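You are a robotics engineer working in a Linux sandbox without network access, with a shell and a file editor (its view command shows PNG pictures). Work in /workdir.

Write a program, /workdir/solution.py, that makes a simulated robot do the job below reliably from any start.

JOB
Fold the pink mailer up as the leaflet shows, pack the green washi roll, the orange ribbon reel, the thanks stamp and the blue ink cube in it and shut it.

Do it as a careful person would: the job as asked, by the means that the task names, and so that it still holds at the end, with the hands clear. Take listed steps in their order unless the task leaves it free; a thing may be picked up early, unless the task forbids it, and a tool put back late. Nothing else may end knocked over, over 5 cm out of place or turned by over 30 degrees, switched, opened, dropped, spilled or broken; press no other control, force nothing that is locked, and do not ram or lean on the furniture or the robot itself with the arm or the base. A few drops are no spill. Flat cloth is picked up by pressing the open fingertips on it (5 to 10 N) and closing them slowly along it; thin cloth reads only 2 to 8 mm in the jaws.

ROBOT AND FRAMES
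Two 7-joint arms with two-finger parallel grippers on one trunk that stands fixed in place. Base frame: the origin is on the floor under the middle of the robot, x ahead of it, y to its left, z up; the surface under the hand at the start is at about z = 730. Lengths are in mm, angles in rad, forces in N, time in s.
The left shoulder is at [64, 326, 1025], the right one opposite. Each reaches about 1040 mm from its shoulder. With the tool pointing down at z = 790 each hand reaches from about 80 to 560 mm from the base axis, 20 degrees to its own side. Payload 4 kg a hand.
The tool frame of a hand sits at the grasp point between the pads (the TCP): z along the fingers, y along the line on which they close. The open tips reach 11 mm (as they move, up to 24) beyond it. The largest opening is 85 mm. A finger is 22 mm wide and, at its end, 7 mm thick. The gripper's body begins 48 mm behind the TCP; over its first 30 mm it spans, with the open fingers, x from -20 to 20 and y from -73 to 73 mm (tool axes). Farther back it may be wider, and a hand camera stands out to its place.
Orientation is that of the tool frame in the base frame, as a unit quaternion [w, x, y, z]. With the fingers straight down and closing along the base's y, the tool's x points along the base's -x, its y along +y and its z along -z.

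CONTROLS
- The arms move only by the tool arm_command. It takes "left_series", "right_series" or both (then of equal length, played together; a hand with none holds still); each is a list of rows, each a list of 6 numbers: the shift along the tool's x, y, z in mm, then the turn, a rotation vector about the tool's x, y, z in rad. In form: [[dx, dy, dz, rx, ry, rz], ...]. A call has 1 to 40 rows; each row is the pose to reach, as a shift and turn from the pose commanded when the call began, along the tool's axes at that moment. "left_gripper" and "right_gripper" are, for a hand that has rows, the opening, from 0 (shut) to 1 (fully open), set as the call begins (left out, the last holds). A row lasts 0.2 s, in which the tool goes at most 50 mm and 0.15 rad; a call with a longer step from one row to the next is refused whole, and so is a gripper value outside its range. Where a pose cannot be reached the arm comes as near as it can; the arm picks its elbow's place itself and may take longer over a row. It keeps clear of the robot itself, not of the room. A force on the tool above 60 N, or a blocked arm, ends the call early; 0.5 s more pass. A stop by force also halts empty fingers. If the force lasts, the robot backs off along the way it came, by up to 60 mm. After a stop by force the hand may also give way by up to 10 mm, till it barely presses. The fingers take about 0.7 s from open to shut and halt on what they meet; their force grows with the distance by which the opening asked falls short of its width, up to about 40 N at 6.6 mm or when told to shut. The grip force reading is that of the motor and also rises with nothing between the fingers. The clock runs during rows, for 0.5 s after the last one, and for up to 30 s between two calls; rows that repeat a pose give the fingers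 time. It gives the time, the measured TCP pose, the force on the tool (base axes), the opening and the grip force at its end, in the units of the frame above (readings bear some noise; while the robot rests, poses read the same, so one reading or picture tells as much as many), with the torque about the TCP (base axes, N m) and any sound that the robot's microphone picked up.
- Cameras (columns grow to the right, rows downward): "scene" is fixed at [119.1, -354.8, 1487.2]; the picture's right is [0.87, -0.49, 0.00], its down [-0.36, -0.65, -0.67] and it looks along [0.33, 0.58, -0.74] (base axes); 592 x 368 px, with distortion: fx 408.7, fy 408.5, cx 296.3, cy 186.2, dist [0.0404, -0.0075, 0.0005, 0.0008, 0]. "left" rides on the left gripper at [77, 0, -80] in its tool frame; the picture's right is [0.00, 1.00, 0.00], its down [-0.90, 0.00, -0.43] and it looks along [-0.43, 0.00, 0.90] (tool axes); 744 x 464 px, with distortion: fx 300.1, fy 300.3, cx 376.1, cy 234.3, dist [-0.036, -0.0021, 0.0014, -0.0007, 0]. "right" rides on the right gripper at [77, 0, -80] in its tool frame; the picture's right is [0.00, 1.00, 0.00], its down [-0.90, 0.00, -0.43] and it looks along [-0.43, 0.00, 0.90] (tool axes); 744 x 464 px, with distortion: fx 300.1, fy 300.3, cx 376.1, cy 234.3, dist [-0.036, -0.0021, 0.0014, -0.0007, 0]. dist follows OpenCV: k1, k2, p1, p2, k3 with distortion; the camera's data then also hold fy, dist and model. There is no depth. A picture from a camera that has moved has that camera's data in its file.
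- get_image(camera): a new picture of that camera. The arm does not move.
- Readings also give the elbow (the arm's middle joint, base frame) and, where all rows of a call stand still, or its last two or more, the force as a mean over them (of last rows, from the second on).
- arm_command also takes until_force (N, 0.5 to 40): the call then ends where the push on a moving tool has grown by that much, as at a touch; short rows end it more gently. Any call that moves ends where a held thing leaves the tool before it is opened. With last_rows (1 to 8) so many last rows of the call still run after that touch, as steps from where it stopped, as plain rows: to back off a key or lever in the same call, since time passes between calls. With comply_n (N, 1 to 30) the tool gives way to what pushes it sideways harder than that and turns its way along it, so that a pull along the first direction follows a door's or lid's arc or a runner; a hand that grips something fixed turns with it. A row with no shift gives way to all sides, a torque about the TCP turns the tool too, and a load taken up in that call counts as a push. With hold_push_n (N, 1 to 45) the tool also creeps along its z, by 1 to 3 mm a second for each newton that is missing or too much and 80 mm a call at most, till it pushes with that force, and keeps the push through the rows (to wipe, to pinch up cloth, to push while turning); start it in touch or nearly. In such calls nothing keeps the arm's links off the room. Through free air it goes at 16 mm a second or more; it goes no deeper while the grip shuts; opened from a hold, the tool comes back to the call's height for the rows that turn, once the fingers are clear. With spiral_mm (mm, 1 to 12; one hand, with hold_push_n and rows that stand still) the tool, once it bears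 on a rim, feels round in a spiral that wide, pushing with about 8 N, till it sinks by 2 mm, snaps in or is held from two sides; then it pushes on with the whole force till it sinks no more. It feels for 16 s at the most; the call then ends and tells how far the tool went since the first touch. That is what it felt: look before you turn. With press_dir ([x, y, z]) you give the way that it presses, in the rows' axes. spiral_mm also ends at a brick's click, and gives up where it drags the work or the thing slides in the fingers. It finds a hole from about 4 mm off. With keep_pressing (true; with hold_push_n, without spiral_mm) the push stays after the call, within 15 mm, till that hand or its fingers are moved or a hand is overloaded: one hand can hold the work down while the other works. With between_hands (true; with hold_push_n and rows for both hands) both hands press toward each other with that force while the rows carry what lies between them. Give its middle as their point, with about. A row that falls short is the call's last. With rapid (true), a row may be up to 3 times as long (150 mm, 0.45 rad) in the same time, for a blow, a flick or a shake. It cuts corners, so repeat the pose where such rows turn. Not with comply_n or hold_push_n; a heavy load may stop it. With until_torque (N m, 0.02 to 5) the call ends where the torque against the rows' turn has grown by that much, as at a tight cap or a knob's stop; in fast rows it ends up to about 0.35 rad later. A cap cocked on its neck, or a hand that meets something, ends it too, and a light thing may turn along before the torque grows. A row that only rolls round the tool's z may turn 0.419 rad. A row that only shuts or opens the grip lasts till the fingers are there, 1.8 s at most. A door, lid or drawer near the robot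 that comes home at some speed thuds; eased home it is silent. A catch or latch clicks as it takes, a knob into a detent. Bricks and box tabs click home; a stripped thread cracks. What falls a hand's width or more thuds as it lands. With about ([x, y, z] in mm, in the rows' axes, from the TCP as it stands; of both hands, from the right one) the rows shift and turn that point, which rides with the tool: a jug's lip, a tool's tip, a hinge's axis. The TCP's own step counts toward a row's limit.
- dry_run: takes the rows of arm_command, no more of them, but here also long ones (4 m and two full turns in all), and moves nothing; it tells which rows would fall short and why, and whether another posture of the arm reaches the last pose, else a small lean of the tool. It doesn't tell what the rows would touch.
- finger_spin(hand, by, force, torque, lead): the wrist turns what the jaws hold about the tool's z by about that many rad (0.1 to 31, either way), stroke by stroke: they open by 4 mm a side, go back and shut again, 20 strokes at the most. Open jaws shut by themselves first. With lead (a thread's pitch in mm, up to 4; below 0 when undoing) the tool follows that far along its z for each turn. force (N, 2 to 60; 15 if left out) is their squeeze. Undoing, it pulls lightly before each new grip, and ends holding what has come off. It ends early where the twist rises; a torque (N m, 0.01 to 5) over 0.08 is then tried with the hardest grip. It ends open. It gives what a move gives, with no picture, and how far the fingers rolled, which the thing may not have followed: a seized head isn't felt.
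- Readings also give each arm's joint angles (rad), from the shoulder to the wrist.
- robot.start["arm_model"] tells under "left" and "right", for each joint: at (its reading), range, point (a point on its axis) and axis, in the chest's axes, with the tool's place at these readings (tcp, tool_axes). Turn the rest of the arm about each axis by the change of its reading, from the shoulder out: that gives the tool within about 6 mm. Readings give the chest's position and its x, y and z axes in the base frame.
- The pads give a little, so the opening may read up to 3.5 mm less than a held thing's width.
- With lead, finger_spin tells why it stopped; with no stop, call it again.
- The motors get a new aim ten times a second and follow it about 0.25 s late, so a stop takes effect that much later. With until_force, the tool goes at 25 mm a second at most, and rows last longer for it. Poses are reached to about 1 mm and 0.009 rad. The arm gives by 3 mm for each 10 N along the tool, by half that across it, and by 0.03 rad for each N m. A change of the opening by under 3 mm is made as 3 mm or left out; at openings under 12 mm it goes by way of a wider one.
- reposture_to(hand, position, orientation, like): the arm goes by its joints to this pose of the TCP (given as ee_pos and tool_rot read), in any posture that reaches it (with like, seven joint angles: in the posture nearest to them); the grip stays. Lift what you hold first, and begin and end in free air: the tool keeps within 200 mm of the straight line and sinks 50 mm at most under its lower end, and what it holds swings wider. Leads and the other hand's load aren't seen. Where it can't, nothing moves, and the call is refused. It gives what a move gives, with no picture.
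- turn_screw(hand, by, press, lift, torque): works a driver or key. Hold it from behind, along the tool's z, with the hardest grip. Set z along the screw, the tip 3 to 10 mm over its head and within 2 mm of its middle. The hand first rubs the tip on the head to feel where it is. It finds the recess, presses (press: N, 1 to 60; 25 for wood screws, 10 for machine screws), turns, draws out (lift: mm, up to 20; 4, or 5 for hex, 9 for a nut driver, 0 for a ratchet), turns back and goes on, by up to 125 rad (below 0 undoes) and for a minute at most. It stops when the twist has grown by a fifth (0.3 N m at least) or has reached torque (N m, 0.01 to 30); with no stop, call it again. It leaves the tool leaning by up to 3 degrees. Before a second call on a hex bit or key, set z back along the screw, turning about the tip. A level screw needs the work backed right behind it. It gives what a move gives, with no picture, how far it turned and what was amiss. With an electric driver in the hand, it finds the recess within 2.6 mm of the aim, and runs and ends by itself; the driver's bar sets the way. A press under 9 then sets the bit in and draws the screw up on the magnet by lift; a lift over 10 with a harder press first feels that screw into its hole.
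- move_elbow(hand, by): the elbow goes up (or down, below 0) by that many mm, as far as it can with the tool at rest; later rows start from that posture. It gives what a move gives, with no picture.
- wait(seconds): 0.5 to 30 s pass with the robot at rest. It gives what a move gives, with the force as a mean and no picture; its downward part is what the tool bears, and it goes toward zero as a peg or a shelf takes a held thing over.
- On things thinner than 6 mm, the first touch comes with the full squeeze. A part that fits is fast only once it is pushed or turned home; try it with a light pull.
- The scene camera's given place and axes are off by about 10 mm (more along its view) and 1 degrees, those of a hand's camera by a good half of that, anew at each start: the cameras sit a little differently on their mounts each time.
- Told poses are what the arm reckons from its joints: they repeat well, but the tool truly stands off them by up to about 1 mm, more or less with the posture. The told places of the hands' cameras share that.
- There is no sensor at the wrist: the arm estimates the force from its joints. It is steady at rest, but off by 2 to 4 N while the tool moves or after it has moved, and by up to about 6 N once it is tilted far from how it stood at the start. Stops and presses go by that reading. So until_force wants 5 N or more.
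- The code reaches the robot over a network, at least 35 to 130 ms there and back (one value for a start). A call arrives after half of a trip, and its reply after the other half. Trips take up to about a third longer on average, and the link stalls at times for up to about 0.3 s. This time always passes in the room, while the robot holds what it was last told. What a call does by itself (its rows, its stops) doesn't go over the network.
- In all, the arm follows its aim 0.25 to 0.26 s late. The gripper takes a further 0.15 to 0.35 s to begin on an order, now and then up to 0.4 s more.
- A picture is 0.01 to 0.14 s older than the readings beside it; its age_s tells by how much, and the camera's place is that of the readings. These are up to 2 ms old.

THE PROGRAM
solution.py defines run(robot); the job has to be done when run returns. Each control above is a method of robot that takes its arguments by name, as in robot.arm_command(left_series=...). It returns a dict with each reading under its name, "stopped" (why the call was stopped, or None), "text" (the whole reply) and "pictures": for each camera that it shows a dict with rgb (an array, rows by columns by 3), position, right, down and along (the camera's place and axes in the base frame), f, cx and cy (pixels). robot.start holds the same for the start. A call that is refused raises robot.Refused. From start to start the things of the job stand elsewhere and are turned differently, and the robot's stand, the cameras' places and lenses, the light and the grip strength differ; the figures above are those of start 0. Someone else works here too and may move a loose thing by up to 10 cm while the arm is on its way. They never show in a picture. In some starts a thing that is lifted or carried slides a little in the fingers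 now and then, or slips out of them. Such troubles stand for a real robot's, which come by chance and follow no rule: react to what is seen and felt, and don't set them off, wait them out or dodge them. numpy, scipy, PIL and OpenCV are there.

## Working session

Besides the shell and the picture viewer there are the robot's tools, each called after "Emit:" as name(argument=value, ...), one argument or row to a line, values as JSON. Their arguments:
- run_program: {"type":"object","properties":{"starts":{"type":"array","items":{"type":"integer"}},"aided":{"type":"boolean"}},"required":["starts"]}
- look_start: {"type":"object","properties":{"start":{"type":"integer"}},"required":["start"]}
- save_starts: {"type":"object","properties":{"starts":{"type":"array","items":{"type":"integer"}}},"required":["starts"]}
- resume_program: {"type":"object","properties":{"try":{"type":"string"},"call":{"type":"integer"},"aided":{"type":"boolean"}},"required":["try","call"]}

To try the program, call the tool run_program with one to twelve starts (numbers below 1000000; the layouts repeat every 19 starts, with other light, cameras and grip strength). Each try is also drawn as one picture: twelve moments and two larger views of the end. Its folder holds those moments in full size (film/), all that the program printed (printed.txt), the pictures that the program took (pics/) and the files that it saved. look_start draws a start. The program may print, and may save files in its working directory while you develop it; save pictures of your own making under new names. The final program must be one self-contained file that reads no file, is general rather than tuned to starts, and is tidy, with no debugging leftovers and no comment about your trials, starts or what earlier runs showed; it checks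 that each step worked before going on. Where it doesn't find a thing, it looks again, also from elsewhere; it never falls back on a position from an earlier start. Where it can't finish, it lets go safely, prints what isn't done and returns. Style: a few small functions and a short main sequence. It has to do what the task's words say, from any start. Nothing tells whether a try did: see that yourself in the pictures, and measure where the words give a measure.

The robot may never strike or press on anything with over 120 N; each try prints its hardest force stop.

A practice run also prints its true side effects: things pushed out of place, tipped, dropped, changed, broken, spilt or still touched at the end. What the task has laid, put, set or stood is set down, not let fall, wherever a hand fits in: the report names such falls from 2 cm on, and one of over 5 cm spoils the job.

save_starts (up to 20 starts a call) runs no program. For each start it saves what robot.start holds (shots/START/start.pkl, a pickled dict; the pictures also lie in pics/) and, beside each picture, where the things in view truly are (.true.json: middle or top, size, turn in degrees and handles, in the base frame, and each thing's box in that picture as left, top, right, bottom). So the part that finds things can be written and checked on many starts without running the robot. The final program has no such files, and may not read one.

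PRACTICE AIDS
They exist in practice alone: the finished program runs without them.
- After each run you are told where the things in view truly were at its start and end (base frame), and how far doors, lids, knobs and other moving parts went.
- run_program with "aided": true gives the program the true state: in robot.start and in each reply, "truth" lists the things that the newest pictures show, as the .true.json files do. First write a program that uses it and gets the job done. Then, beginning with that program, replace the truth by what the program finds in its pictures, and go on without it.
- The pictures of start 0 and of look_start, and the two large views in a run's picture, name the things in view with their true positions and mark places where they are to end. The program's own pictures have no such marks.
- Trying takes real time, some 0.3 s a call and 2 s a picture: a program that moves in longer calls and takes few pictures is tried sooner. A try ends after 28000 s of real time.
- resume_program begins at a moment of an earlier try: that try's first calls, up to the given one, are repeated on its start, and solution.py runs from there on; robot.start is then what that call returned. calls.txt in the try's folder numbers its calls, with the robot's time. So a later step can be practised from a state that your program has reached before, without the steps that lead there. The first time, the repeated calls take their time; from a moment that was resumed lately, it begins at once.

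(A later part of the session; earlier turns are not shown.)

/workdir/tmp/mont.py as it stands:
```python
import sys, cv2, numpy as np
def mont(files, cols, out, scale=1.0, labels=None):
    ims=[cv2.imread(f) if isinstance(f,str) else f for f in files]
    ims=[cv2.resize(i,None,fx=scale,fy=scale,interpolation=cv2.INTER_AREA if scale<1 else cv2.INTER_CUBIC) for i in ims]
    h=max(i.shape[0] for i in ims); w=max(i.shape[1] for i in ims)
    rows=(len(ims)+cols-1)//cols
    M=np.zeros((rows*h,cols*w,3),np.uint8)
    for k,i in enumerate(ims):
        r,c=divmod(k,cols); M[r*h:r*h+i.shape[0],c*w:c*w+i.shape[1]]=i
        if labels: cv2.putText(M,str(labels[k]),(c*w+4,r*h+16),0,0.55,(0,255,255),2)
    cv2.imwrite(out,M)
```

View /workdir/tmp/a.png

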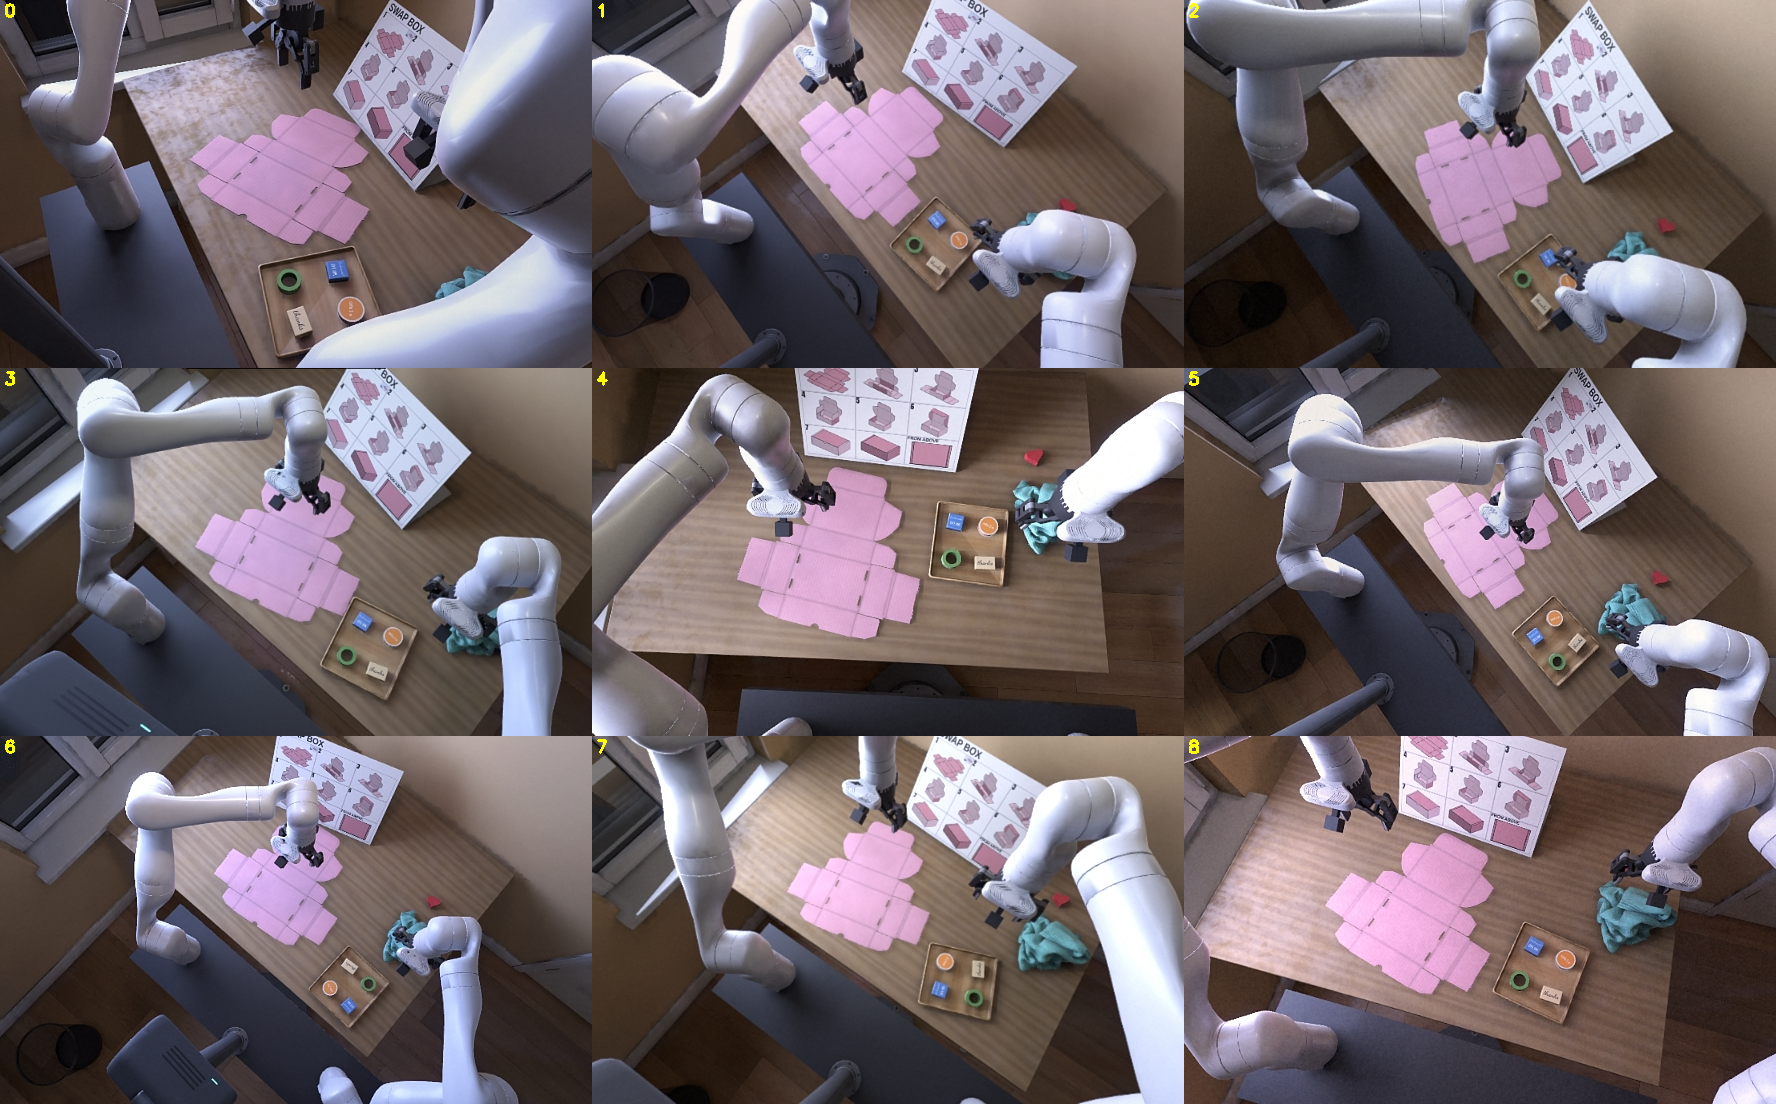

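View /workdir/tmp/b.png

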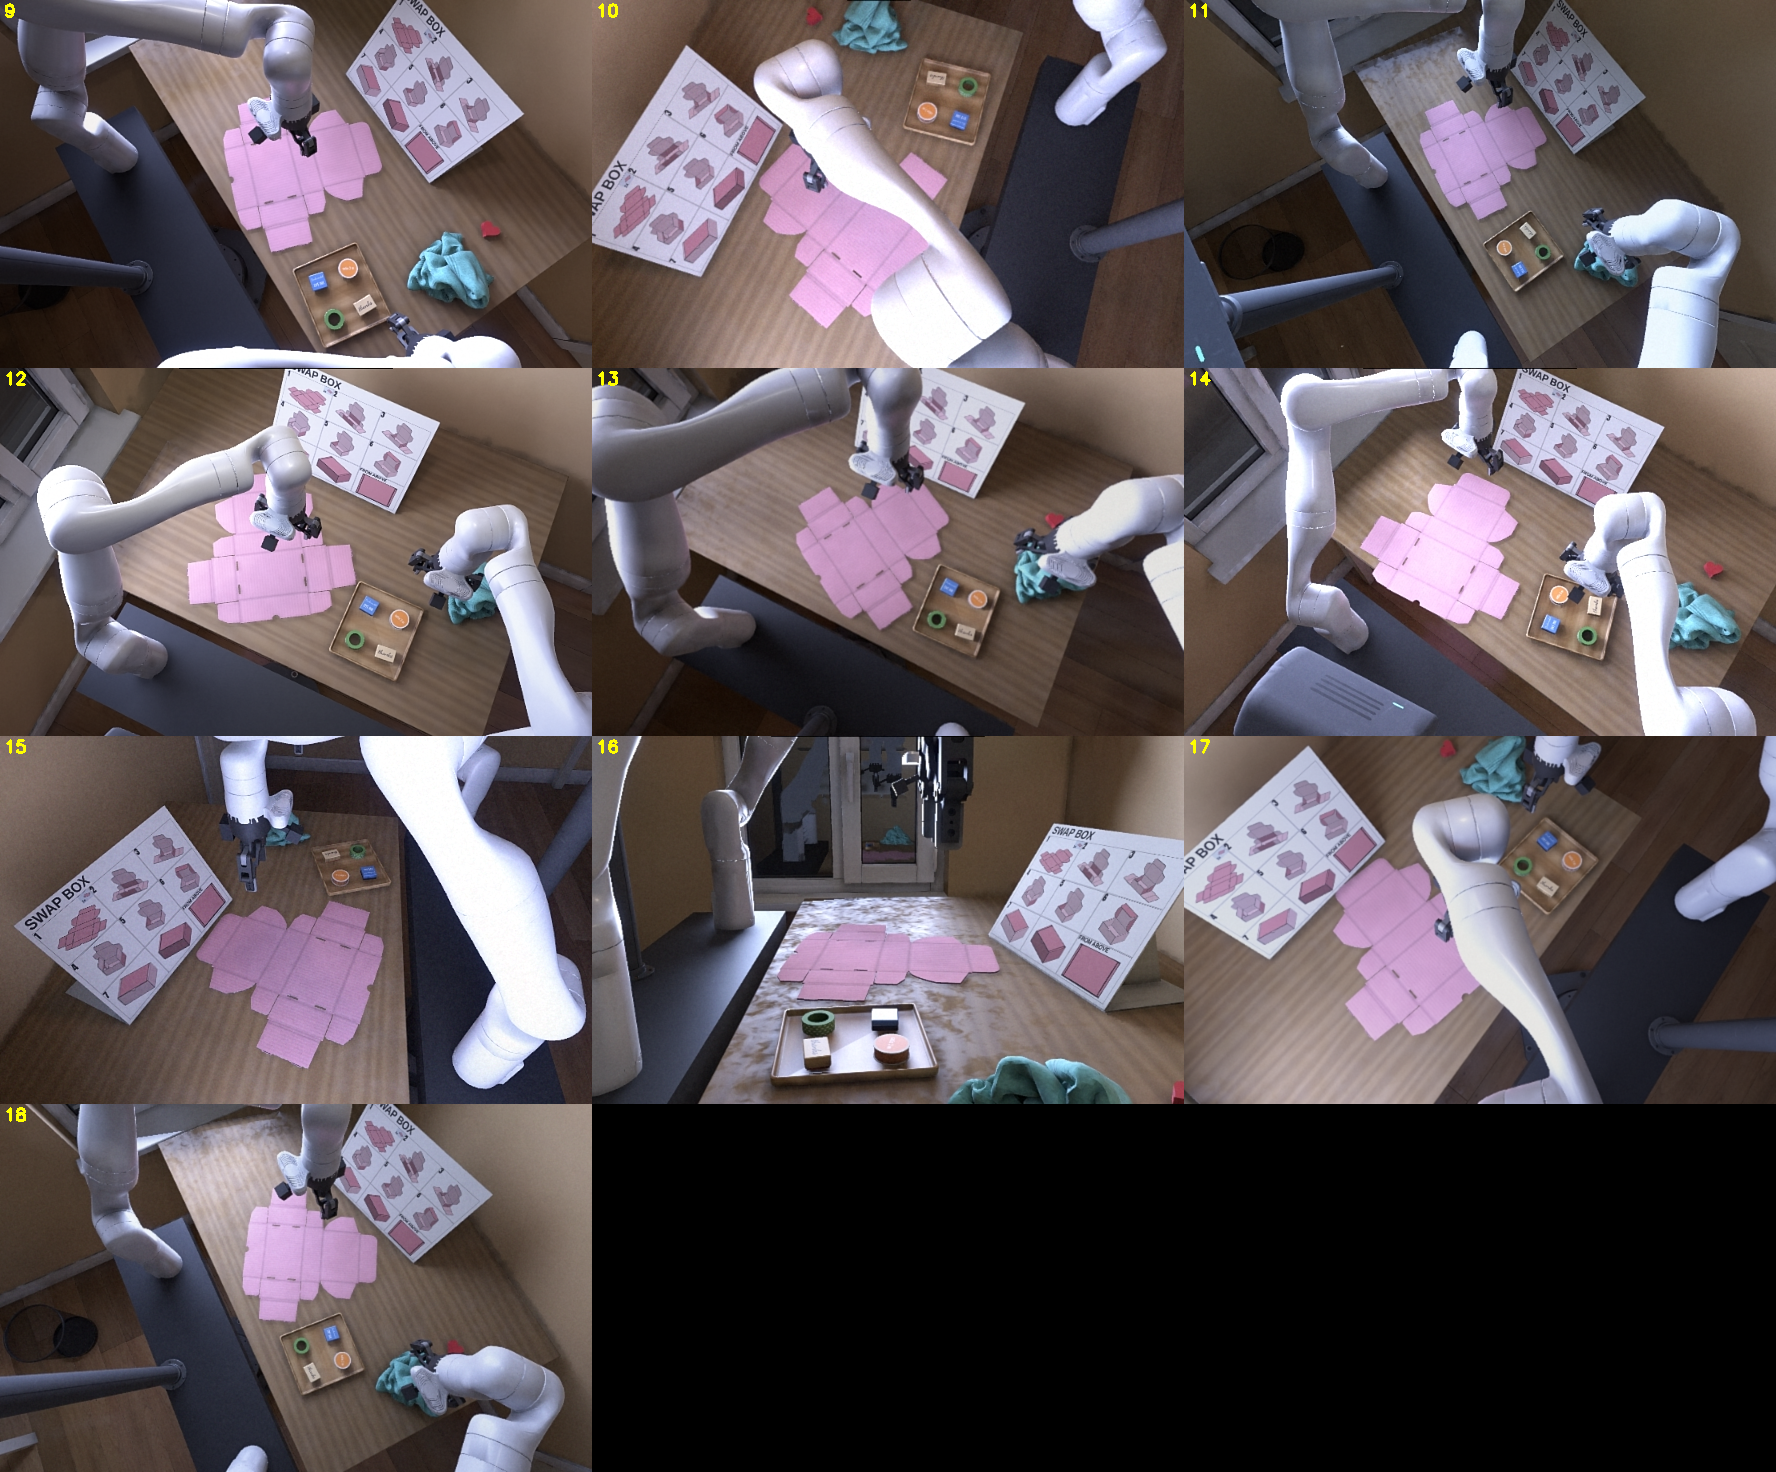

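```bash
cd /workdir; mkdir -p dev; cat > dev/lib0.py <<'E'
import numpy as np, cv2, pickle
from scipy.spatial.transform import Rotation as Rot, Slerp
np.set_printoptions(precision=1, suppress=True, linewidth=200)
def quat2R(q): return Rot.from_quat([q[1],q[2],q[3],q[0]]).as_matrix()
def R2quat(R):
    q=Rot.from_matrix(R).as_quat(); return [q[3],q[0],q[1],q[2]]
def rot(axis,deg):
    a=np.array(axis,float); return Rot.from_rotvec(a/np.linalg.norm(a)*np.radians(deg)).as_matrix()
DOWN=np.diag([-1.,1,-1])
X,Y,Z=np.eye(3)
class Bot:
    def __init__(s,robot):
        s.r=robot; s.last=robot.start; s.cmd={}
        for h in ('left','right'): s.sync(h)
    def pose(s,h): return np.array(s.last[h+'_ee_pos'],float), quat2R(s.last[h+'_tool_rot'])
    def sync(s,h): s.cmd[h]=s.pose(h)
    def move(s,left=None,right=None,step=40,astep=0.13,hold=0,**kw):
        """left/right: list of (p,R) waypoints, equal count"""
        way={h:w for h,w in (('left',left),('right',right)) if w is not None}
        n=max(len(w) for w in way.values())
        rows={h:[] for h in way}; cur={h:s.cmd[h] for h in way}
        for k in range(n):
            tg={h:way[h][min(k,len(way[h])-1)] for h in way}
            m=1
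            for h in way:
                m=max(m,int(np.ceil(np.linalg.norm(tg[h][0]-cur[h][0])/step-1e-6)),int(np.ceil(Rot.from_matrix(cur[h][1].T@tg[h][1]).magnitude()/astep-1e-6)))
            for h in way:
                rv=Rot.from_matrix(cur[h][1].T@tg[h][1]).as_rotvec()
                for i in range(1,m+1):
                    rows[h].append((cur[h][0]+(np.array(tg[h][0],float)-cur[h][0])*i/m, cur[h][1]@Rot.from_rotvec(rv*i/m).as_matrix()))
                cur[h]=(np.array(tg[h][0],float),tg[h][1])
        for h in way: rows[h]+= [rows[h][-1]]*hold
        N=len(next(iter(rows.values())))
        for i0 in range(0,N,40):
            a=dict(kw)
            for h in way:
                p0,R0=s.cmd[h]
                a[h+'_series']=[[float(v) for v in (*(R0.T@(p-p0)),*Rot.from_matrix(R0.T@R).as_rotvec())] for p,R in rows[h][i0:i0+40]]
            s.last=s.r.arm_command(**a)
            for h in way: s.cmd[h]=rows[h][i0:i0+40][-1]
            if s.last['stopped']:
                print('STOPPED',s.last['stopped'])
                for h in way: s.sync(h)
                break
        return s.last
    def pic(s,c,name=None):
        r=s.r.get_image(camera=c); p=r['pictures'][c]
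        if name:
            cv2.imwrite(name+'.png',p['rgb'][...,::-1]); pickle.dump(r,open(name+'.pkl','wb'))
        return r
E
cat > dev/e1.py <<'E'
def run(robot):
    b=Bot(robot)
    r=b.move(left=[(np.array([560,150,1020.]),rot(Y,-30)@DOWN)], right=[(np.array([450,-350,1020.]),DOWN)])
    print(r['text']); print(r.keys()); print(r['pictures'].keys())
    b.pic('left','leaf_a')
    for i,(y,z) in enumerate([(215,960),(93,960),(-30,960),(-30,890),(93,890),(215,890)]):
        r=b.move(left=[(np.array([740 if z>900 else 690,y,z*1.0]),rot(Y,-30)@DOWN)])
        print(r['text'])
        b.pic('left',f'leaf_{i}')
    r=b.move(left=[(np.array([450,150,1000.]),rot(Y,20)@DOWN)])
    r=b.pic('left','blank'); print(r['truth'])
E
cat dev/lib0.py dev/e1.py > solution.py
```

```text
(no output)
```

Emit:
run_program(
  starts=[13],
  aided=true,
)

```text
start 13: the program ran to its end; ended at 14 s after 16 calls; force stops 0; side effects: none; picture: runs/002_start13/film.png
truly, at the start (base frame, mm): pink mailer middle [391.0, 138.0, 731.0], turned -119.0 degrees; green washi roll middle [327.0, -165.0, 743.0], turned 93.0 degrees; pink mailer inside top [395.0, 136.0, 733.0], turned -119.0 degrees; orange ribbon reel middle [431.0, -246.0, 743.0], turned -107.0 degrees; thanks stamp middle [331.0, -251.0, 743.0], turned -81.0 degrees; blue ink cube middle [426.0, -160.0, 743.0], turned -93.0 degrees; teal t-shirt middle [588.0, -400.0, 763.0], its own corners (two of the hem, then the upper outer ends) [[509.0, -347.0, 732.0], [684.0, -327.0, 735.0], [655.0, -395.0, 731.0], [566.0, -403.0, 731.0]], the middle of its top edge [652.0, -417.0, 732.0], 18% lying open; pink mailer lid middle [557.0, 45.0, 731.0], turned to -0.0 degrees (shut 90.0, open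 0.0); pink mailer back wall middle [475.0, 91.0, 731.0], turned to -0.0 degrees (shut 90.0, open 0.0); bamboo tray middle [379.0, -206.0, 737.0], turned -87.0 degrees; pink mailer left lid wing middle [612.0, 141.0, 731.0], turned to 0.0 degrees (shut 90.0, open 0.0); pink mailer left back ear middle [534.0, 200.0, 731.0], turned to 0.0 degrees (shut 90.0, open 0.0); pink mailer tuck flap middle [635.0, 1.0, 731.0], turned to -0.0 degrees (shut 90.0, open 0.0); pink mailer right lid wing middle [504.0, -52.0, 731.0], turned to 0.0 degrees (shut 90.0, open 0.0); pink mailer right back ear middle [413.0, -16.0, 731.0], turned to 0.0 degrees (shut 90.0, open 0.0); box leaflet middle [812.0, 93.0, 863.0], turned -90.0 degrees
truly, at the end (base frame, mm): pink mailer middle [391.0, 138.0, 731.0], turned -119.0 degrees; green washi roll middle [327.0, -165.0, 743.0], turned 93.0 degrees; pink mailer inside top [395.0, 136.0, 733.0], turned -119.0 degrees; orange ribbon reel middle [431.0, -246.0, 743.0], turned -107.0 degrees; thanks stamp middle [331.0, -251.0, 743.0], turned -81.0 degrees; blue ink cube middle [426.0, -160.0, 743.0], turned -93.0 degrees; pink mailer back wall middle [475.0, 91.0, 731.0], turned to -0.0 degrees (shut 90.0, open 0.0); pink mailer left back ear middle [534.0, 200.0, 731.0], turned to 0.0 degrees (shut 90.0, open 0.0); pink mailer left outer wall middle [455.0, 252.0, 731.0], turned to 0.0 degrees (shut 90.0, open 0.0); teal t-shirt middle [588.0, -400.0, 763.0], its own corners (two of the hem, then the upper outer ends) [[509.0, -347.0, 732.0], [684.0, -327.0, 735.0], [655.0, -395.0, 731.0], [566.0, -403.0, 731.0]], the middle of its top edge [652.0, -417.0, 732.0], 18% lying open; pink mailer left wall top middle [472.0, 282.0, 731.0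], turned to 0.0 degrees (shut 90.0, open 0.0); pink mailer front wall middle [308.0, 185.0, 731.0], turned to 0.0 degrees (shut 90.0, open 0.0); pink mailer lid middle [557.0, 45.0, 731.0], turned to -0.0 degrees (shut 90.0, open 0.0); pink mailer left lid wing middle [612.0, 141.0, 731.0], turned to 0.0 degrees (shut 90.0, open 0.0); pink mailer left front ear middle [370.0, 292.0, 731.0], turned to -0.0 degrees (shut 90.0, open 0.0); pink mailer left inner wall middle [489.0, 312.0, 731.0], turned to 0.0 degrees (shut 90.0, open 0.0)
truly, parts that move: pink mailer lid turns from 90 (shut) to 0 (open) degrees: -0 at the start, -0 to -0 on the way, -0 at the end; pink mailer back wall turns from 90 (shut) to 0 (open) degrees: -0 at the start, -0 to -0 on the way, -0 at the end; pink mailer left lid wing turns from 90 (shut) to 0 (open) degrees: 0 at the start, 0 to 0 on the way, 0 at the end; pink mailer left back ear turns from 90 (shut) to 0 (open) degrees: 0 at the start, 0 to 0 on the way, 0 at the end; pink mailer tuck flap turns from 90 (shut) to 0 (open) degrees: -0 at the start, -0 to -0 on the way, -0 at the end; pink mailer right lid wing turns from 90 (shut) to 0 (open) degrees: 0 at the start, 0 to 0 on the way, 0 at the end; pink mailer right back ear turns from 90 (shut) to 0 (open) degrees: 0 at the start, 0 to 0 on the way, 0 at the end; pink mailer left outer wall turns from 90 (shut) to 0 (open) degrees: 0 at the start, 0 to 0 on the way, 0 at the end
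lt': 0, 'foot_top_z': [734.0, 752.0]}, {'name': 'thanks stamp', 'centre': [331.0, -251.0, 743.0], 'size': [50.0, 34.0, 19.0], 'yaw': -81.0, 'tilt': 0, 'foot_top_z': [734.0, 753.0]}, {'name': 'blue ink cube', 'centre': [426.0, -160.0, 743.0], 'size': [40.0, 40.0, 18.0], 'yaw': -93.0, 'tilt': 0, 'foot_top_z': [734.0, 752.0]}, {'name': 'pink mailer back wall', 'centre': [475.0, 91.0, 731.0], 'moves': 'turns', 'axis': [-0.49, -0.87, 0.0], 'pivot': [447.0, 107.0, 731.0], 'now': -0.0, 'shut_open': [90.0, 0.0]}, {'name': 'pink mailer left back ear', 'centre': [534.0, 200.0, 731.0], 'handles': [[542.0, 222.0, 731.0]], 'moves': 'turns', 'axis': [0.87, -0.49, 0.0], 'pivot': [522.0, 174.0, 731.0], 'now': 0.0, 'shut_open': [90.0, 0.0]}, {'name': 'pink mailer left outer wall', 'centre': [455.0, 252.0, 731.0], 'moves': 'turns', 'axis': [0.87, -0.49, 0.0], 'pivot': [440.0, 224.0, 731.0], 'now': 0.0, 'shut_open': [90.0, 0.0]}, {'name': 'teal t-shirt', 'centre': [588.0, -400.0, 763.0], 'corners': [[476.0, -364.0, 742.0], [571.0, -479.0, 800.0], [682.0, -459.0, 734.0], [653.0, -301.0, 741.0]], 'top_z': 834.0, 'own_corners': [[509.0, -347.0, 732.0], [684.0, -327.0, 735.0], [655.0, -395.0, 731.0], [566.0, -403.0, 731.0]], 'lies_open': 0.18, 'neck': [652.0, -417.0, 732.0]}, {'name': 'pink mailer left wall top', 'centre': [472.0, 282.0, 731.0], 'moves': 'turns', 'axis': [0.87, -0.49, 0.0], 'pivot': [470.0, 279.0, 731.0], 'now': 0.0, 'shut_open': [90.0, 0.0]}, {'name': 'pink mailer front wall', 'centre': [308.0, 185.0, 731.0], 'moves': 'turns', 'axis': [0.49, 0.87, 0.0], 'pivot': [336.0, 170.0, 731.0], 'now': 0.0, 'shut_open': [90.0, 0.0]}, {'name': 'pink mailer lid', 'centre': [557.0, 45.0, 731.0], 'moves': 'turns', 'axis': [-0.49, -0.87, 0.0], 'pivot': [502.0, 76.0, 731.0], 'now': -0.0, 'shut_open':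 [90.0, 0.0]}, {'name': 'pink mailer left lid wing', 'centre': [612.0, 141.0, 731.0], 'handles': [[635.0, 154.0, 731.0]], 'moves': 'turns', 'axis': [0.87, -0.49, 0.0], 'pivot': [598.0, 122.0, 731.0], 'now': 0.0, 'shut_open': [90.0, 0.0]}, {'name': 'pink mailer left front ear', 'centre': [370.0, 292.0, 731.0], 'handles': [[385.0, 311.0, 731.0]], 'moves': 'turns', 'axis': [0.87, -0.49, 0.0], 'pivot': [354.0, 268.0, 731.0], 'now': -0.0, 'shut_open': [90.0, 0.0]}, {'name': 'pink mailer left inner wall', 'centre': [489.0, 312.0, 731.0], 'handles': [[500.0, 332.0, 731.0]], 'moves': 'turns', 'axis': [0.87, -0.49, 0.0], 'pivot': [474.0, 285.0, 731.0], 'now': 0.0, 'shut_open': [90.0, 0.0]}]
```

```bash
cd /workdir; ls runs/002_start13 runs/002_start13/*/; head -c 3500 runs/002_start13/printed.txt; cat runs/002_start13/calls.txt | cut -c1-200; python3 -c "
import sys; sys.path.insert(0,'tmp')
from mont import mont
mont([f'runs/002_start13/leaf_{i}.png' for i in ['a',1,0,2,5,3]],2,'tmp/a.png',1.3)"
```

```text
runs/002_start13:
blank.pkl
blank.png
calls.txt
film
film.png
leaf_0.pkl
leaf_0.png
leaf_1.pkl
leaf_1.png
leaf_2.pkl
leaf_2.png
leaf_3.pkl
leaf_3.png
leaf_4.pkl
leaf_4.png
leaf_5.pkl
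leaf_5.png
leaf_a.pkl
leaf_a.png
pics
printed.txt
solution.py

runs/002_start13/film/:
00_0s.png
01_0s.png
02_5s.png
03_5s.png
04_5s.png
05_5s.png
06_12s.png
07_12s.png
08_12s.png
09_12s.png
10_14s.png
11_14s.png

runs/002_start13/pics/:
000_left.json
000_left.png
000_right.json
000_right.png
000_scene.json
000_scene.png
002_left.json
002_left.png
004_left.json
004_left.png
007_left.json
007_left.png
009_left.json
009_left.png
011_left.json
011_left.png
013_left.json
013_left.png
016_left.json
016_left.png
018_left.json
018_left.png
clock: 1.7
left_ee_pos: [560.0, 150.0, 1019.4]
left_tool_rot: [0.258, -0.001, 0.966, 0.0]
left_ft_force: [0.0, 1.9, 1.6]
left_ft_torque: [-0.14, 0.12, -0.02]
left_gripper_width: 85.1
left_grasp_force: 0.1
left_joint angles: [0.168, 0.293, -0.4, 1.768, 0.576, 0.716, 2.246]
left_elbow: [178.1, 316.1, 1428.0]
right_ee_pos: [449.5, -349.7, 1020.0]
right_tool_rot: [0.001, 0.0, 1.0, 0.001]
right_ft_force: [-0.8, -0.6, 0.5]
right_ft_torque: [0.12, -0.12, -0.01]
right_gripper_width: 85.1
right_grasp_force: 0.0
right_joint angles: [-0.864, 0.454, -1.18, 1.663, 0.431, 1.316, 2.749]
right_elbow: [169.1, -472.0, 1406.1]
left joints allow a turn about the tool's z of: [1.222, -6.283]
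right joints allow a turn about the tool's z of: [6.283, -1.047]
chest position: [-0.0, -0.1, 1024.7]
chest axes: [[1.0, 0.0, 0.0], [0.0, 1.0, 0.0], [0.0, 0.0, 1.0]]
dict_keys(['stopped', 'text', 'clock', 'left_ee_pos', 'left_tool_rot', 'left_ft_force', 'left_ft_torque', 'left_gripper_width', 'left_grasp_force', 'left_joint angles', 'left_elbow', 'right_ee_pos', 'right_tool_rot', 'right_ft_force', 'right_ft_torque', 'right_gripper_width', 'right_grasp_force', 'right_joint angles', 'right_elbow', "left joints allow a turn about the tool's z of", "right joints allow a turn about the tool's z of", 'chest position', 'chest axes', 'truth', 'pictures'])
dict_keys([])
clock: 3.6
left_ee_pos: [740.2, 215.3, 959.9]
left_tool_rot: [0.259, 0.0, 0.966, -0.001]
left_ft_force: [-0.4, 1.1, 2.7]
left_ft_torque: [-0.05, 0.25, 0.05]
left_gripper_width: 85.1
left_grasp_force: 0.1
left_joint angles: [-0.009, 0.684, -0.4, 1.351, 0.592, 0.698, 2.525]
left_elbow: [324.1, 338.1, 1352.0]
right_ee_pos: [449.7, -349.6, 1020.2]
right_tool_rot: [0.0, 0.0, 1.0, 0.0]
right_ft_force: [-0.7, -1.6, 0.9]
right_ft_torque: [0.32, -0.19, -0.02]
right_gripper_width: 85.1
right_grasp_force: 0.1
right_joint angles: [-0.86, 0.454, -1.178, 1.662, 0.431, 1.318, 2.749]
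right_elbow: [169.9, -472.2, 1404.9]
left joints allow a turn about the tool's z of: [0.698, -6.283]
chest position: [-0.0, -0.1, 1024.7]
chest axes: [[1.0, 0.0, 0.0], [0.0, 1.0, 0.0001], [0.0, -0.0001, 1.0]]
clock: 5.0
left_ee_pos: [739.7, 93.5, 959.1]
left_tool_rot: [0.26, -0.001, 0.966, 0.002]
left_ft_force: [-0.2, 1.7, 1.8]
left_ft_torque: [-0.15, 0.08, -0.01]
left_gripper_width: 85.1
left_grasp_force: 0.1
left_joint angles: [0.255, 0.763, -0.34, 1.187, 0.642, 0.826, 2.339]
left_elbow: [341.1, 262.9, 1330.0]
right_ee_pos: [449.8, -349.5, 1020.2]
right_tool_rot: [0.0, 0.0, 1.0, 0.0]
right_ft_force: [-0.8, -1.5, 0.9]
right_ft_torque: [0.3, -0.18, 0.01]
right_gripper_width: 85.1
right_grasp_force: 0.1
right_joint angles: [-0.86, 0.456, -1.178, 1.662, 0.431, 1.318, 2.749]
right_elbow: [169.9, -472.2, 1404.9]
left joints allow a turn about the tool's z of: [0.873, -6.283]
chest position: [0.1, -0.1, 1024.7]
chest axes: [[1.0, 0.0, -0.0001], [0.0, 1.0, 0.0], [0.0001, 0.0, 1.0]]
clock: 6.7
left_ee_pos: [739.8, -30.3, 959.8]
left_tool_rot: [0.259, -0.001, 0.966, 0.001]
left_ft_force: [0.0, 1.0, 0.4]
left_ft_torque: [-0.03, 0.06, 0.09]
left_gripper_width: 85.1
left_grasp_force: 0.1
left_joint angles: [0.494, 0.916, -0.291, 0.859, 0.632, 1.019, 2.278]
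left_elbow: [356.0, 177.1, 1281.9]
right_ee_pos: [449.6, -349.8, 1020.2]
right_tool_rot: [0.0, 0.0, 1.0, 0.0]
right_ft_force: [-1.0, -1.6, 1.0]
right_ft_torque: [0.32, -0.21, 0.05]
right_gripper_width: 85.1
right_grasp_force: 0.1
right_joint angles: [-0.86, 0.456, -1.178, 1.662, 0.431, 1.318, 2.749]
right_el1 1.7 s arm_command
2 1.8 s get_image
3 3.6 s arm_command
4 3.6 s get_image
5 5.0 s arm_command
6 5.1 s get_image
7 6.7 s arm_command
8 6.7 s get_image
9 8.1 s arm_command
10 8.1 s get_image
11 9.7 s arm_command
12 9.8 s get_image
13 11.9 s arm_command
14 12.0 s get_image
15 14.0 s arm_command
16 14.1 s get_image
```

View /workdir/tmp/a.png

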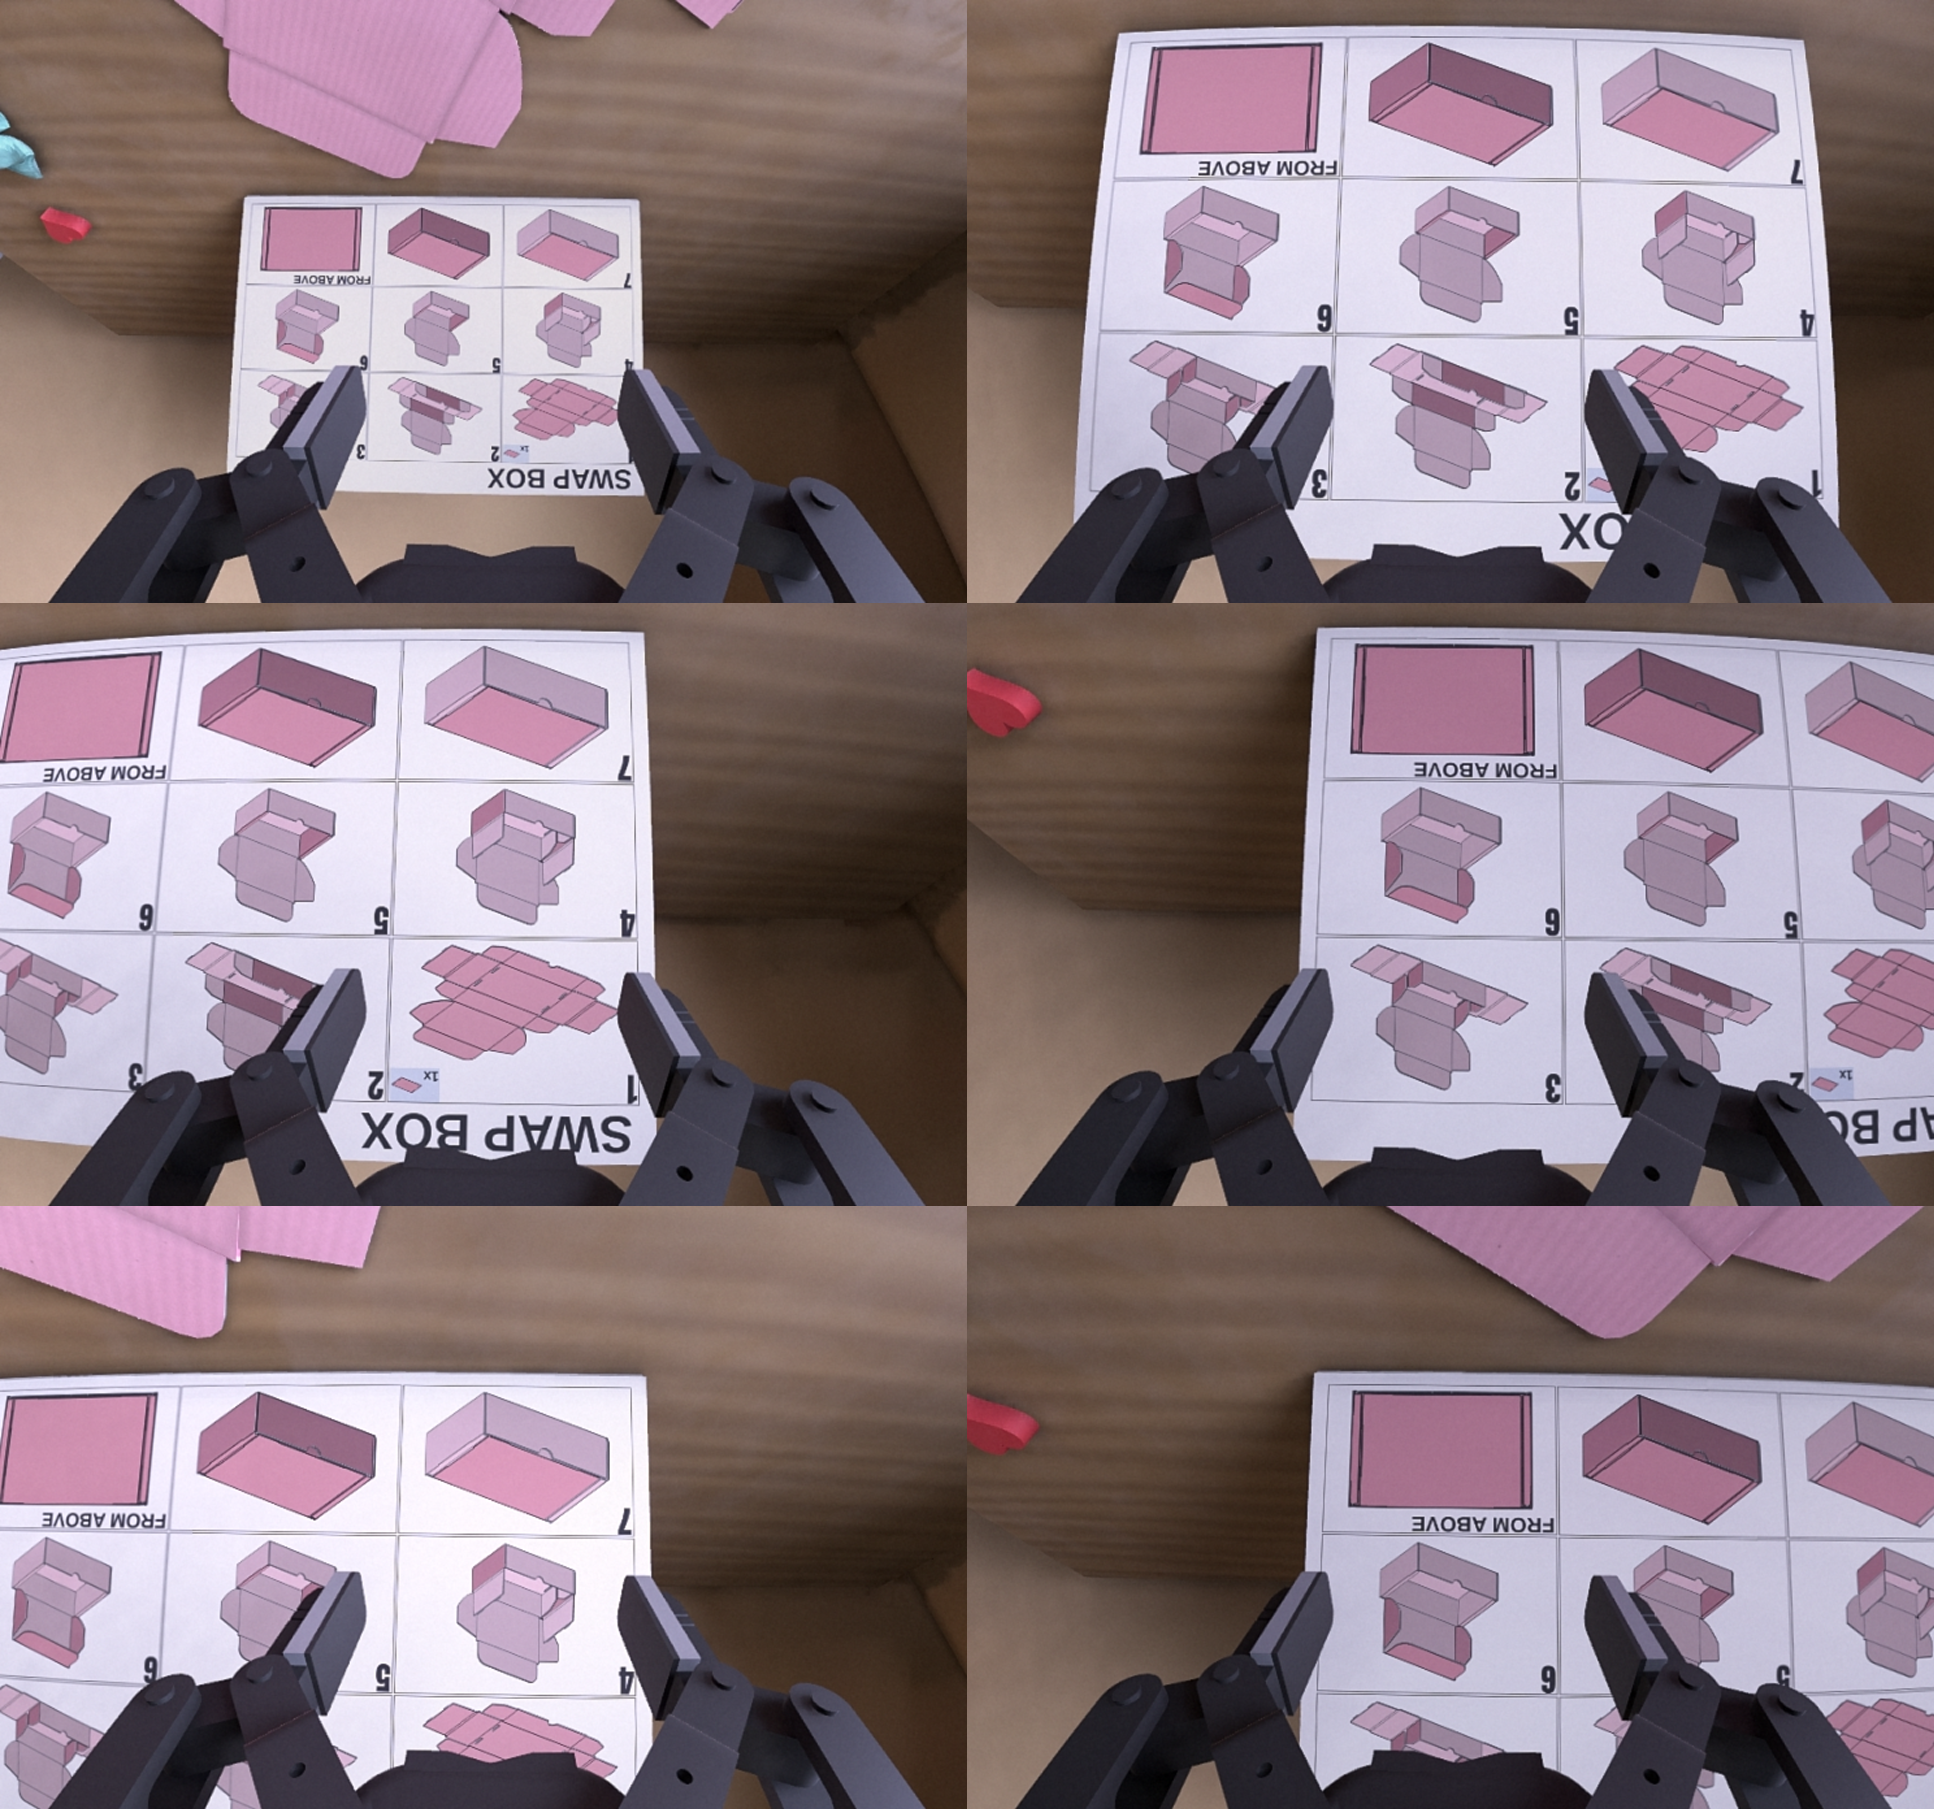

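```bash
cd /workdir; python3 -c "
import cv2,numpy as np
a=cv2.imread('runs/002_start13/leaf_1.png')[::-1,::-1]
b=cv2.imread('runs/002_start13/leaf_2.png')[::-1,::-1]
c=cv2.imread('runs/002_start13/leaf_0.png')[::-1,::-1]
cs=[a[80:210,275:460],b[80:210,285:470],c[195:325,255:440],c[195:325,435:620],b[195:325,285:470],c[320:450,245:430]]
import sys; sys.path.insert(0,'tmp')
from mont import mont
mont([np.ascontiguousarray(x) for x in cs],3,'tmp/a.png',3)
"
cat > dev/camlib.py <<'E'
import numpy as np, cv2
def project(c,P):
    P=np.asarray(P,float)-c['position']
    x=P@c['right']; y=P@c['down']; z=P@c['along']
    x=x/z; y=y/z; k1,k2,p1,p2,k3=c.get('dist',np.zeros(5)); r2=x*x+y*y
    g=1+k1*r2+k2*r2**2+k3*r2**3
    xd=x*g+2*p1*x*y+p2*(r2+2*x*x); yd=y*g+p1*(r2+2*y*y)+2*p2*x*y
    return np.stack([c['f']*xd+c['cx'],c.get('fy',c['f'])*yd+c['cy']],-1)
def rectify(c,o,ex,ey,xr,yr,res):
    xs=np.arange(xr[0],xr[1],res); ys=np.arange(yr[0],yr[1],res)
    P=np.array(o,float)+xs[None,:,None]*np.array(ex)+ys[:,None,None]*np.array(ey)
    uv=project(c,P).astype(np.float32)
    return cv2.remap(c['rgb'],uv[...,0],uv[...,1],cv2.INTER_CUBIC)
E
cat > dev/e1.py <<'E'
def run(robot):
    b=Bot(robot)
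    c=np.array([462,262,731.]); 
    r=b.move(right=[(np.array([450,-350,1020.]),DOWN)],left=[(np.array([500,262,1020.]),rot(Y,25)@DOWN)])
    b.pic('left','all')
    for i,(x,y) in enumerate([(0,0),(0,130),(0,-130),(170,0),(-90,100),(-90,-100),(130,90),(130,-90),(250,0)]):
        r=b.move(left=[(np.array([462+x+35,262+y,830.]),rot(Y,25)@DOWN)])
        b.pic('left',f'b_{i}')
E
cat dev/lib0.py dev/e1.py > solution.py
```

```text
(no output)
```

View /workdir/tmp/a.png

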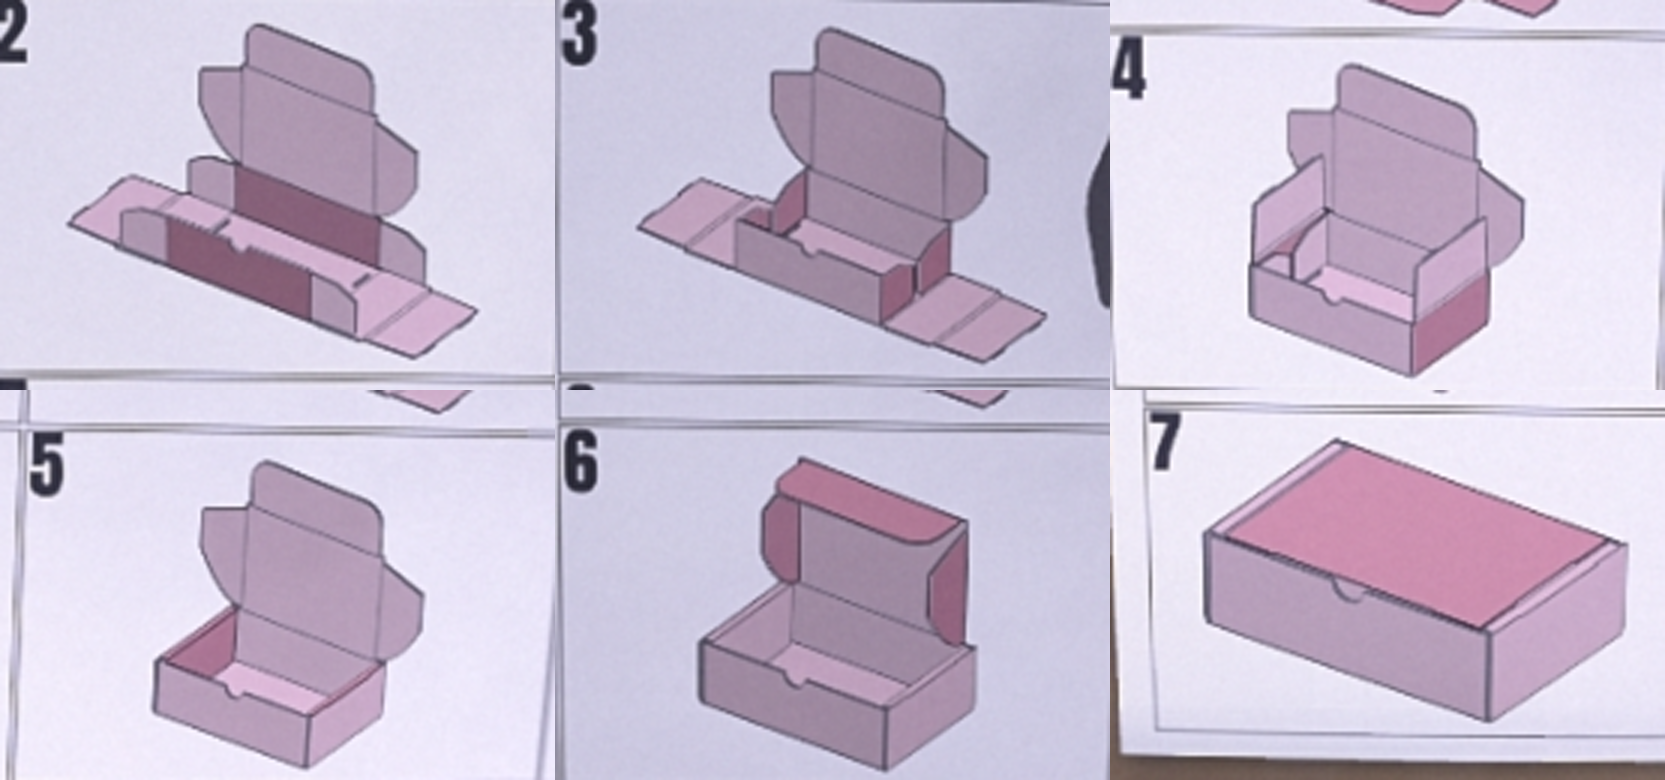

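Emit:
run_program(
  starts=[1],
  aided=true,
)

```text
start 1: the program ran to its end; ended at 20 s after 20 calls; force stops 0; side effects: none; picture: runs/003_start1/film.png
truly, at the start (base frame, mm): pink mailer middle [462.0, 262.0, 731.0], turned -88.0 degrees; green washi roll middle [425.0, -50.0, 743.0], turned 96.0 degrees; pink mailer inside top [466.0, 262.0, 733.0], turned -88.0 degrees; orange ribbon reel middle [533.0, -125.0, 743.0], turned -104.0 degrees; thanks stamp middle [434.0, -135.0, 743.0], turned -78.0 degrees; blue ink cube middle [524.0, -39.0, 743.0], turned -90.0 degrees; pink mailer left back ear middle [552.0, 389.0, 731.0], turned to 0.0 degrees (shut 90.0, open 0.0); pink mailer left outer wall middle [458.0, 392.0, 731.0], turned to 0.0 degrees (shut 90.0, open 0.0); pink mailer back wall middle [558.0, 265.0, 731.0], turned to -0.0 degrees (shut 90.0, open 0.0); pink mailer left wall top middle [457.0, 427.0, 731.0], turned to 0.0 degrees (shut 90.0, open 0.0); bamboo tray middle [479.0, -87.0, 737.0], turned -84.0 degrees; pink mailer left lid wing middle [649.0, 379.0, 731.0], turned to 0.0 degrees (shut 90.0, open 0.0); pink mailer left inner wall middle [456.0, 461.0, 731.0], turned to 0.0 degrees (shut 90.0, open 0.0); pink mailer lid middle [652.0, 268.0, 731.0], turned to -0.0 degrees (shut 90.0, open 0.0); pink mailer left front ear middle [364.0, 382.0, 731.0], turned to -0.0 degrees (shut 90.0, open 0.0); pink mailer front wall middle [367.0, 259.0, 731.0], turned to 0.0 degrees (shut 90.0, open 0.0)
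truly, at the end (base frame, mm): pink mailer middle [462.0, 262.0, 731.0], turned -88.0 degrees; green washi roll middle [425.0, -50.0, 743.0], turned 96.0 degrees; pink mailer inside top [466.0, 262.0, 733.0], turned -88.0 degrees; orange ribbon reel middle [533.0, -125.0, 743.0], turned -104.0 degrees; thanks stamp middle [434.0, -135.0, 743.0], turned -78.0 degrees; blue ink cube middle [524.0, -39.0, 743.0], turned -90.0 degrees; pink mailer right lid wing middle [657.0, 158.0, 731.0], turned to 0.0 degrees (shut 90.0, open 0.0); pink mailer right back ear middle [561.0, 141.0, 731.0], turned to 0.0 degrees (shut 90.0, open 0.0); pink mailer lid middle [652.0, 268.0, 731.0], turned to -0.0 degrees (shut 90.0, open 0.0); pink mailer back wall middle [558.0, 265.0, 731.0], turned to -0.0 degrees (shut 90.0, open 0.0); pink mailer right outer wall middle [467.0, 132.0, 731.0], turned to 0.0 degrees (shut 90.0, open 0.0); pink mailer tuck flap middle [742.0, 271.0, 731.0], turned to -0.0 degrees (shut 90.0, open 0.0); pink mailer right wall top middle [468.0, 97.0, 731.0], turned to 0.0 degrees (shut 90.0, open 0.0); pink mailer right inner wall middle [469.0, 63.0, 731.0], turned to 0.0 degrees (shut 90.0, open 0.0); pink mailer left lid wing middle [649.0, 379.0, 731.0], turned to 0.0 degrees (shut 90.0, open 0.0); pink mailer left back ear middle [552.0, 389.0, 731.0], turned to 0.0 degrees (shut 90.0, open 0.0)
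truly, parts that move: pink mailer left back ear turns from 90 (shut) to 0 (open) degrees: 0 at the start, 0 to 0 on the way, 0 at the end; pink mailer left outer wall turns from 90 (shut) to 0 (open) degrees: 0 at the start, 0 to 0 on the way, 0 at the end; pink mailer back wall turns from 90 (shut) to 0 (open) degrees: -0 at the start, -0 to -0 on the way, -0 at the end; pink mailer left wall top turns from 90 (shut) to 0 (open) degrees: 0 at the start, 0 to 0 on the way, 0 at the end; pink mailer left lid wing turns from 90 (shut) to 0 (open) degrees: 0 at the start, 0 to 0 on the way, 0 at the end; pink mailer left inner wall turns from 90 (shut) to 0 (open) degrees: 0 at the start, 0 to 0 on the way, 0 at the end; pink mailer lid turns from 90 (shut) to 0 (open) degrees: -0 at the start, -0 to -0 on the way, -0 at the end; pink mailer left front ear turns from 90 (shut) to 0 (open) degrees: -0 at the start, -0 to -0 on the way, -0 at the end
```

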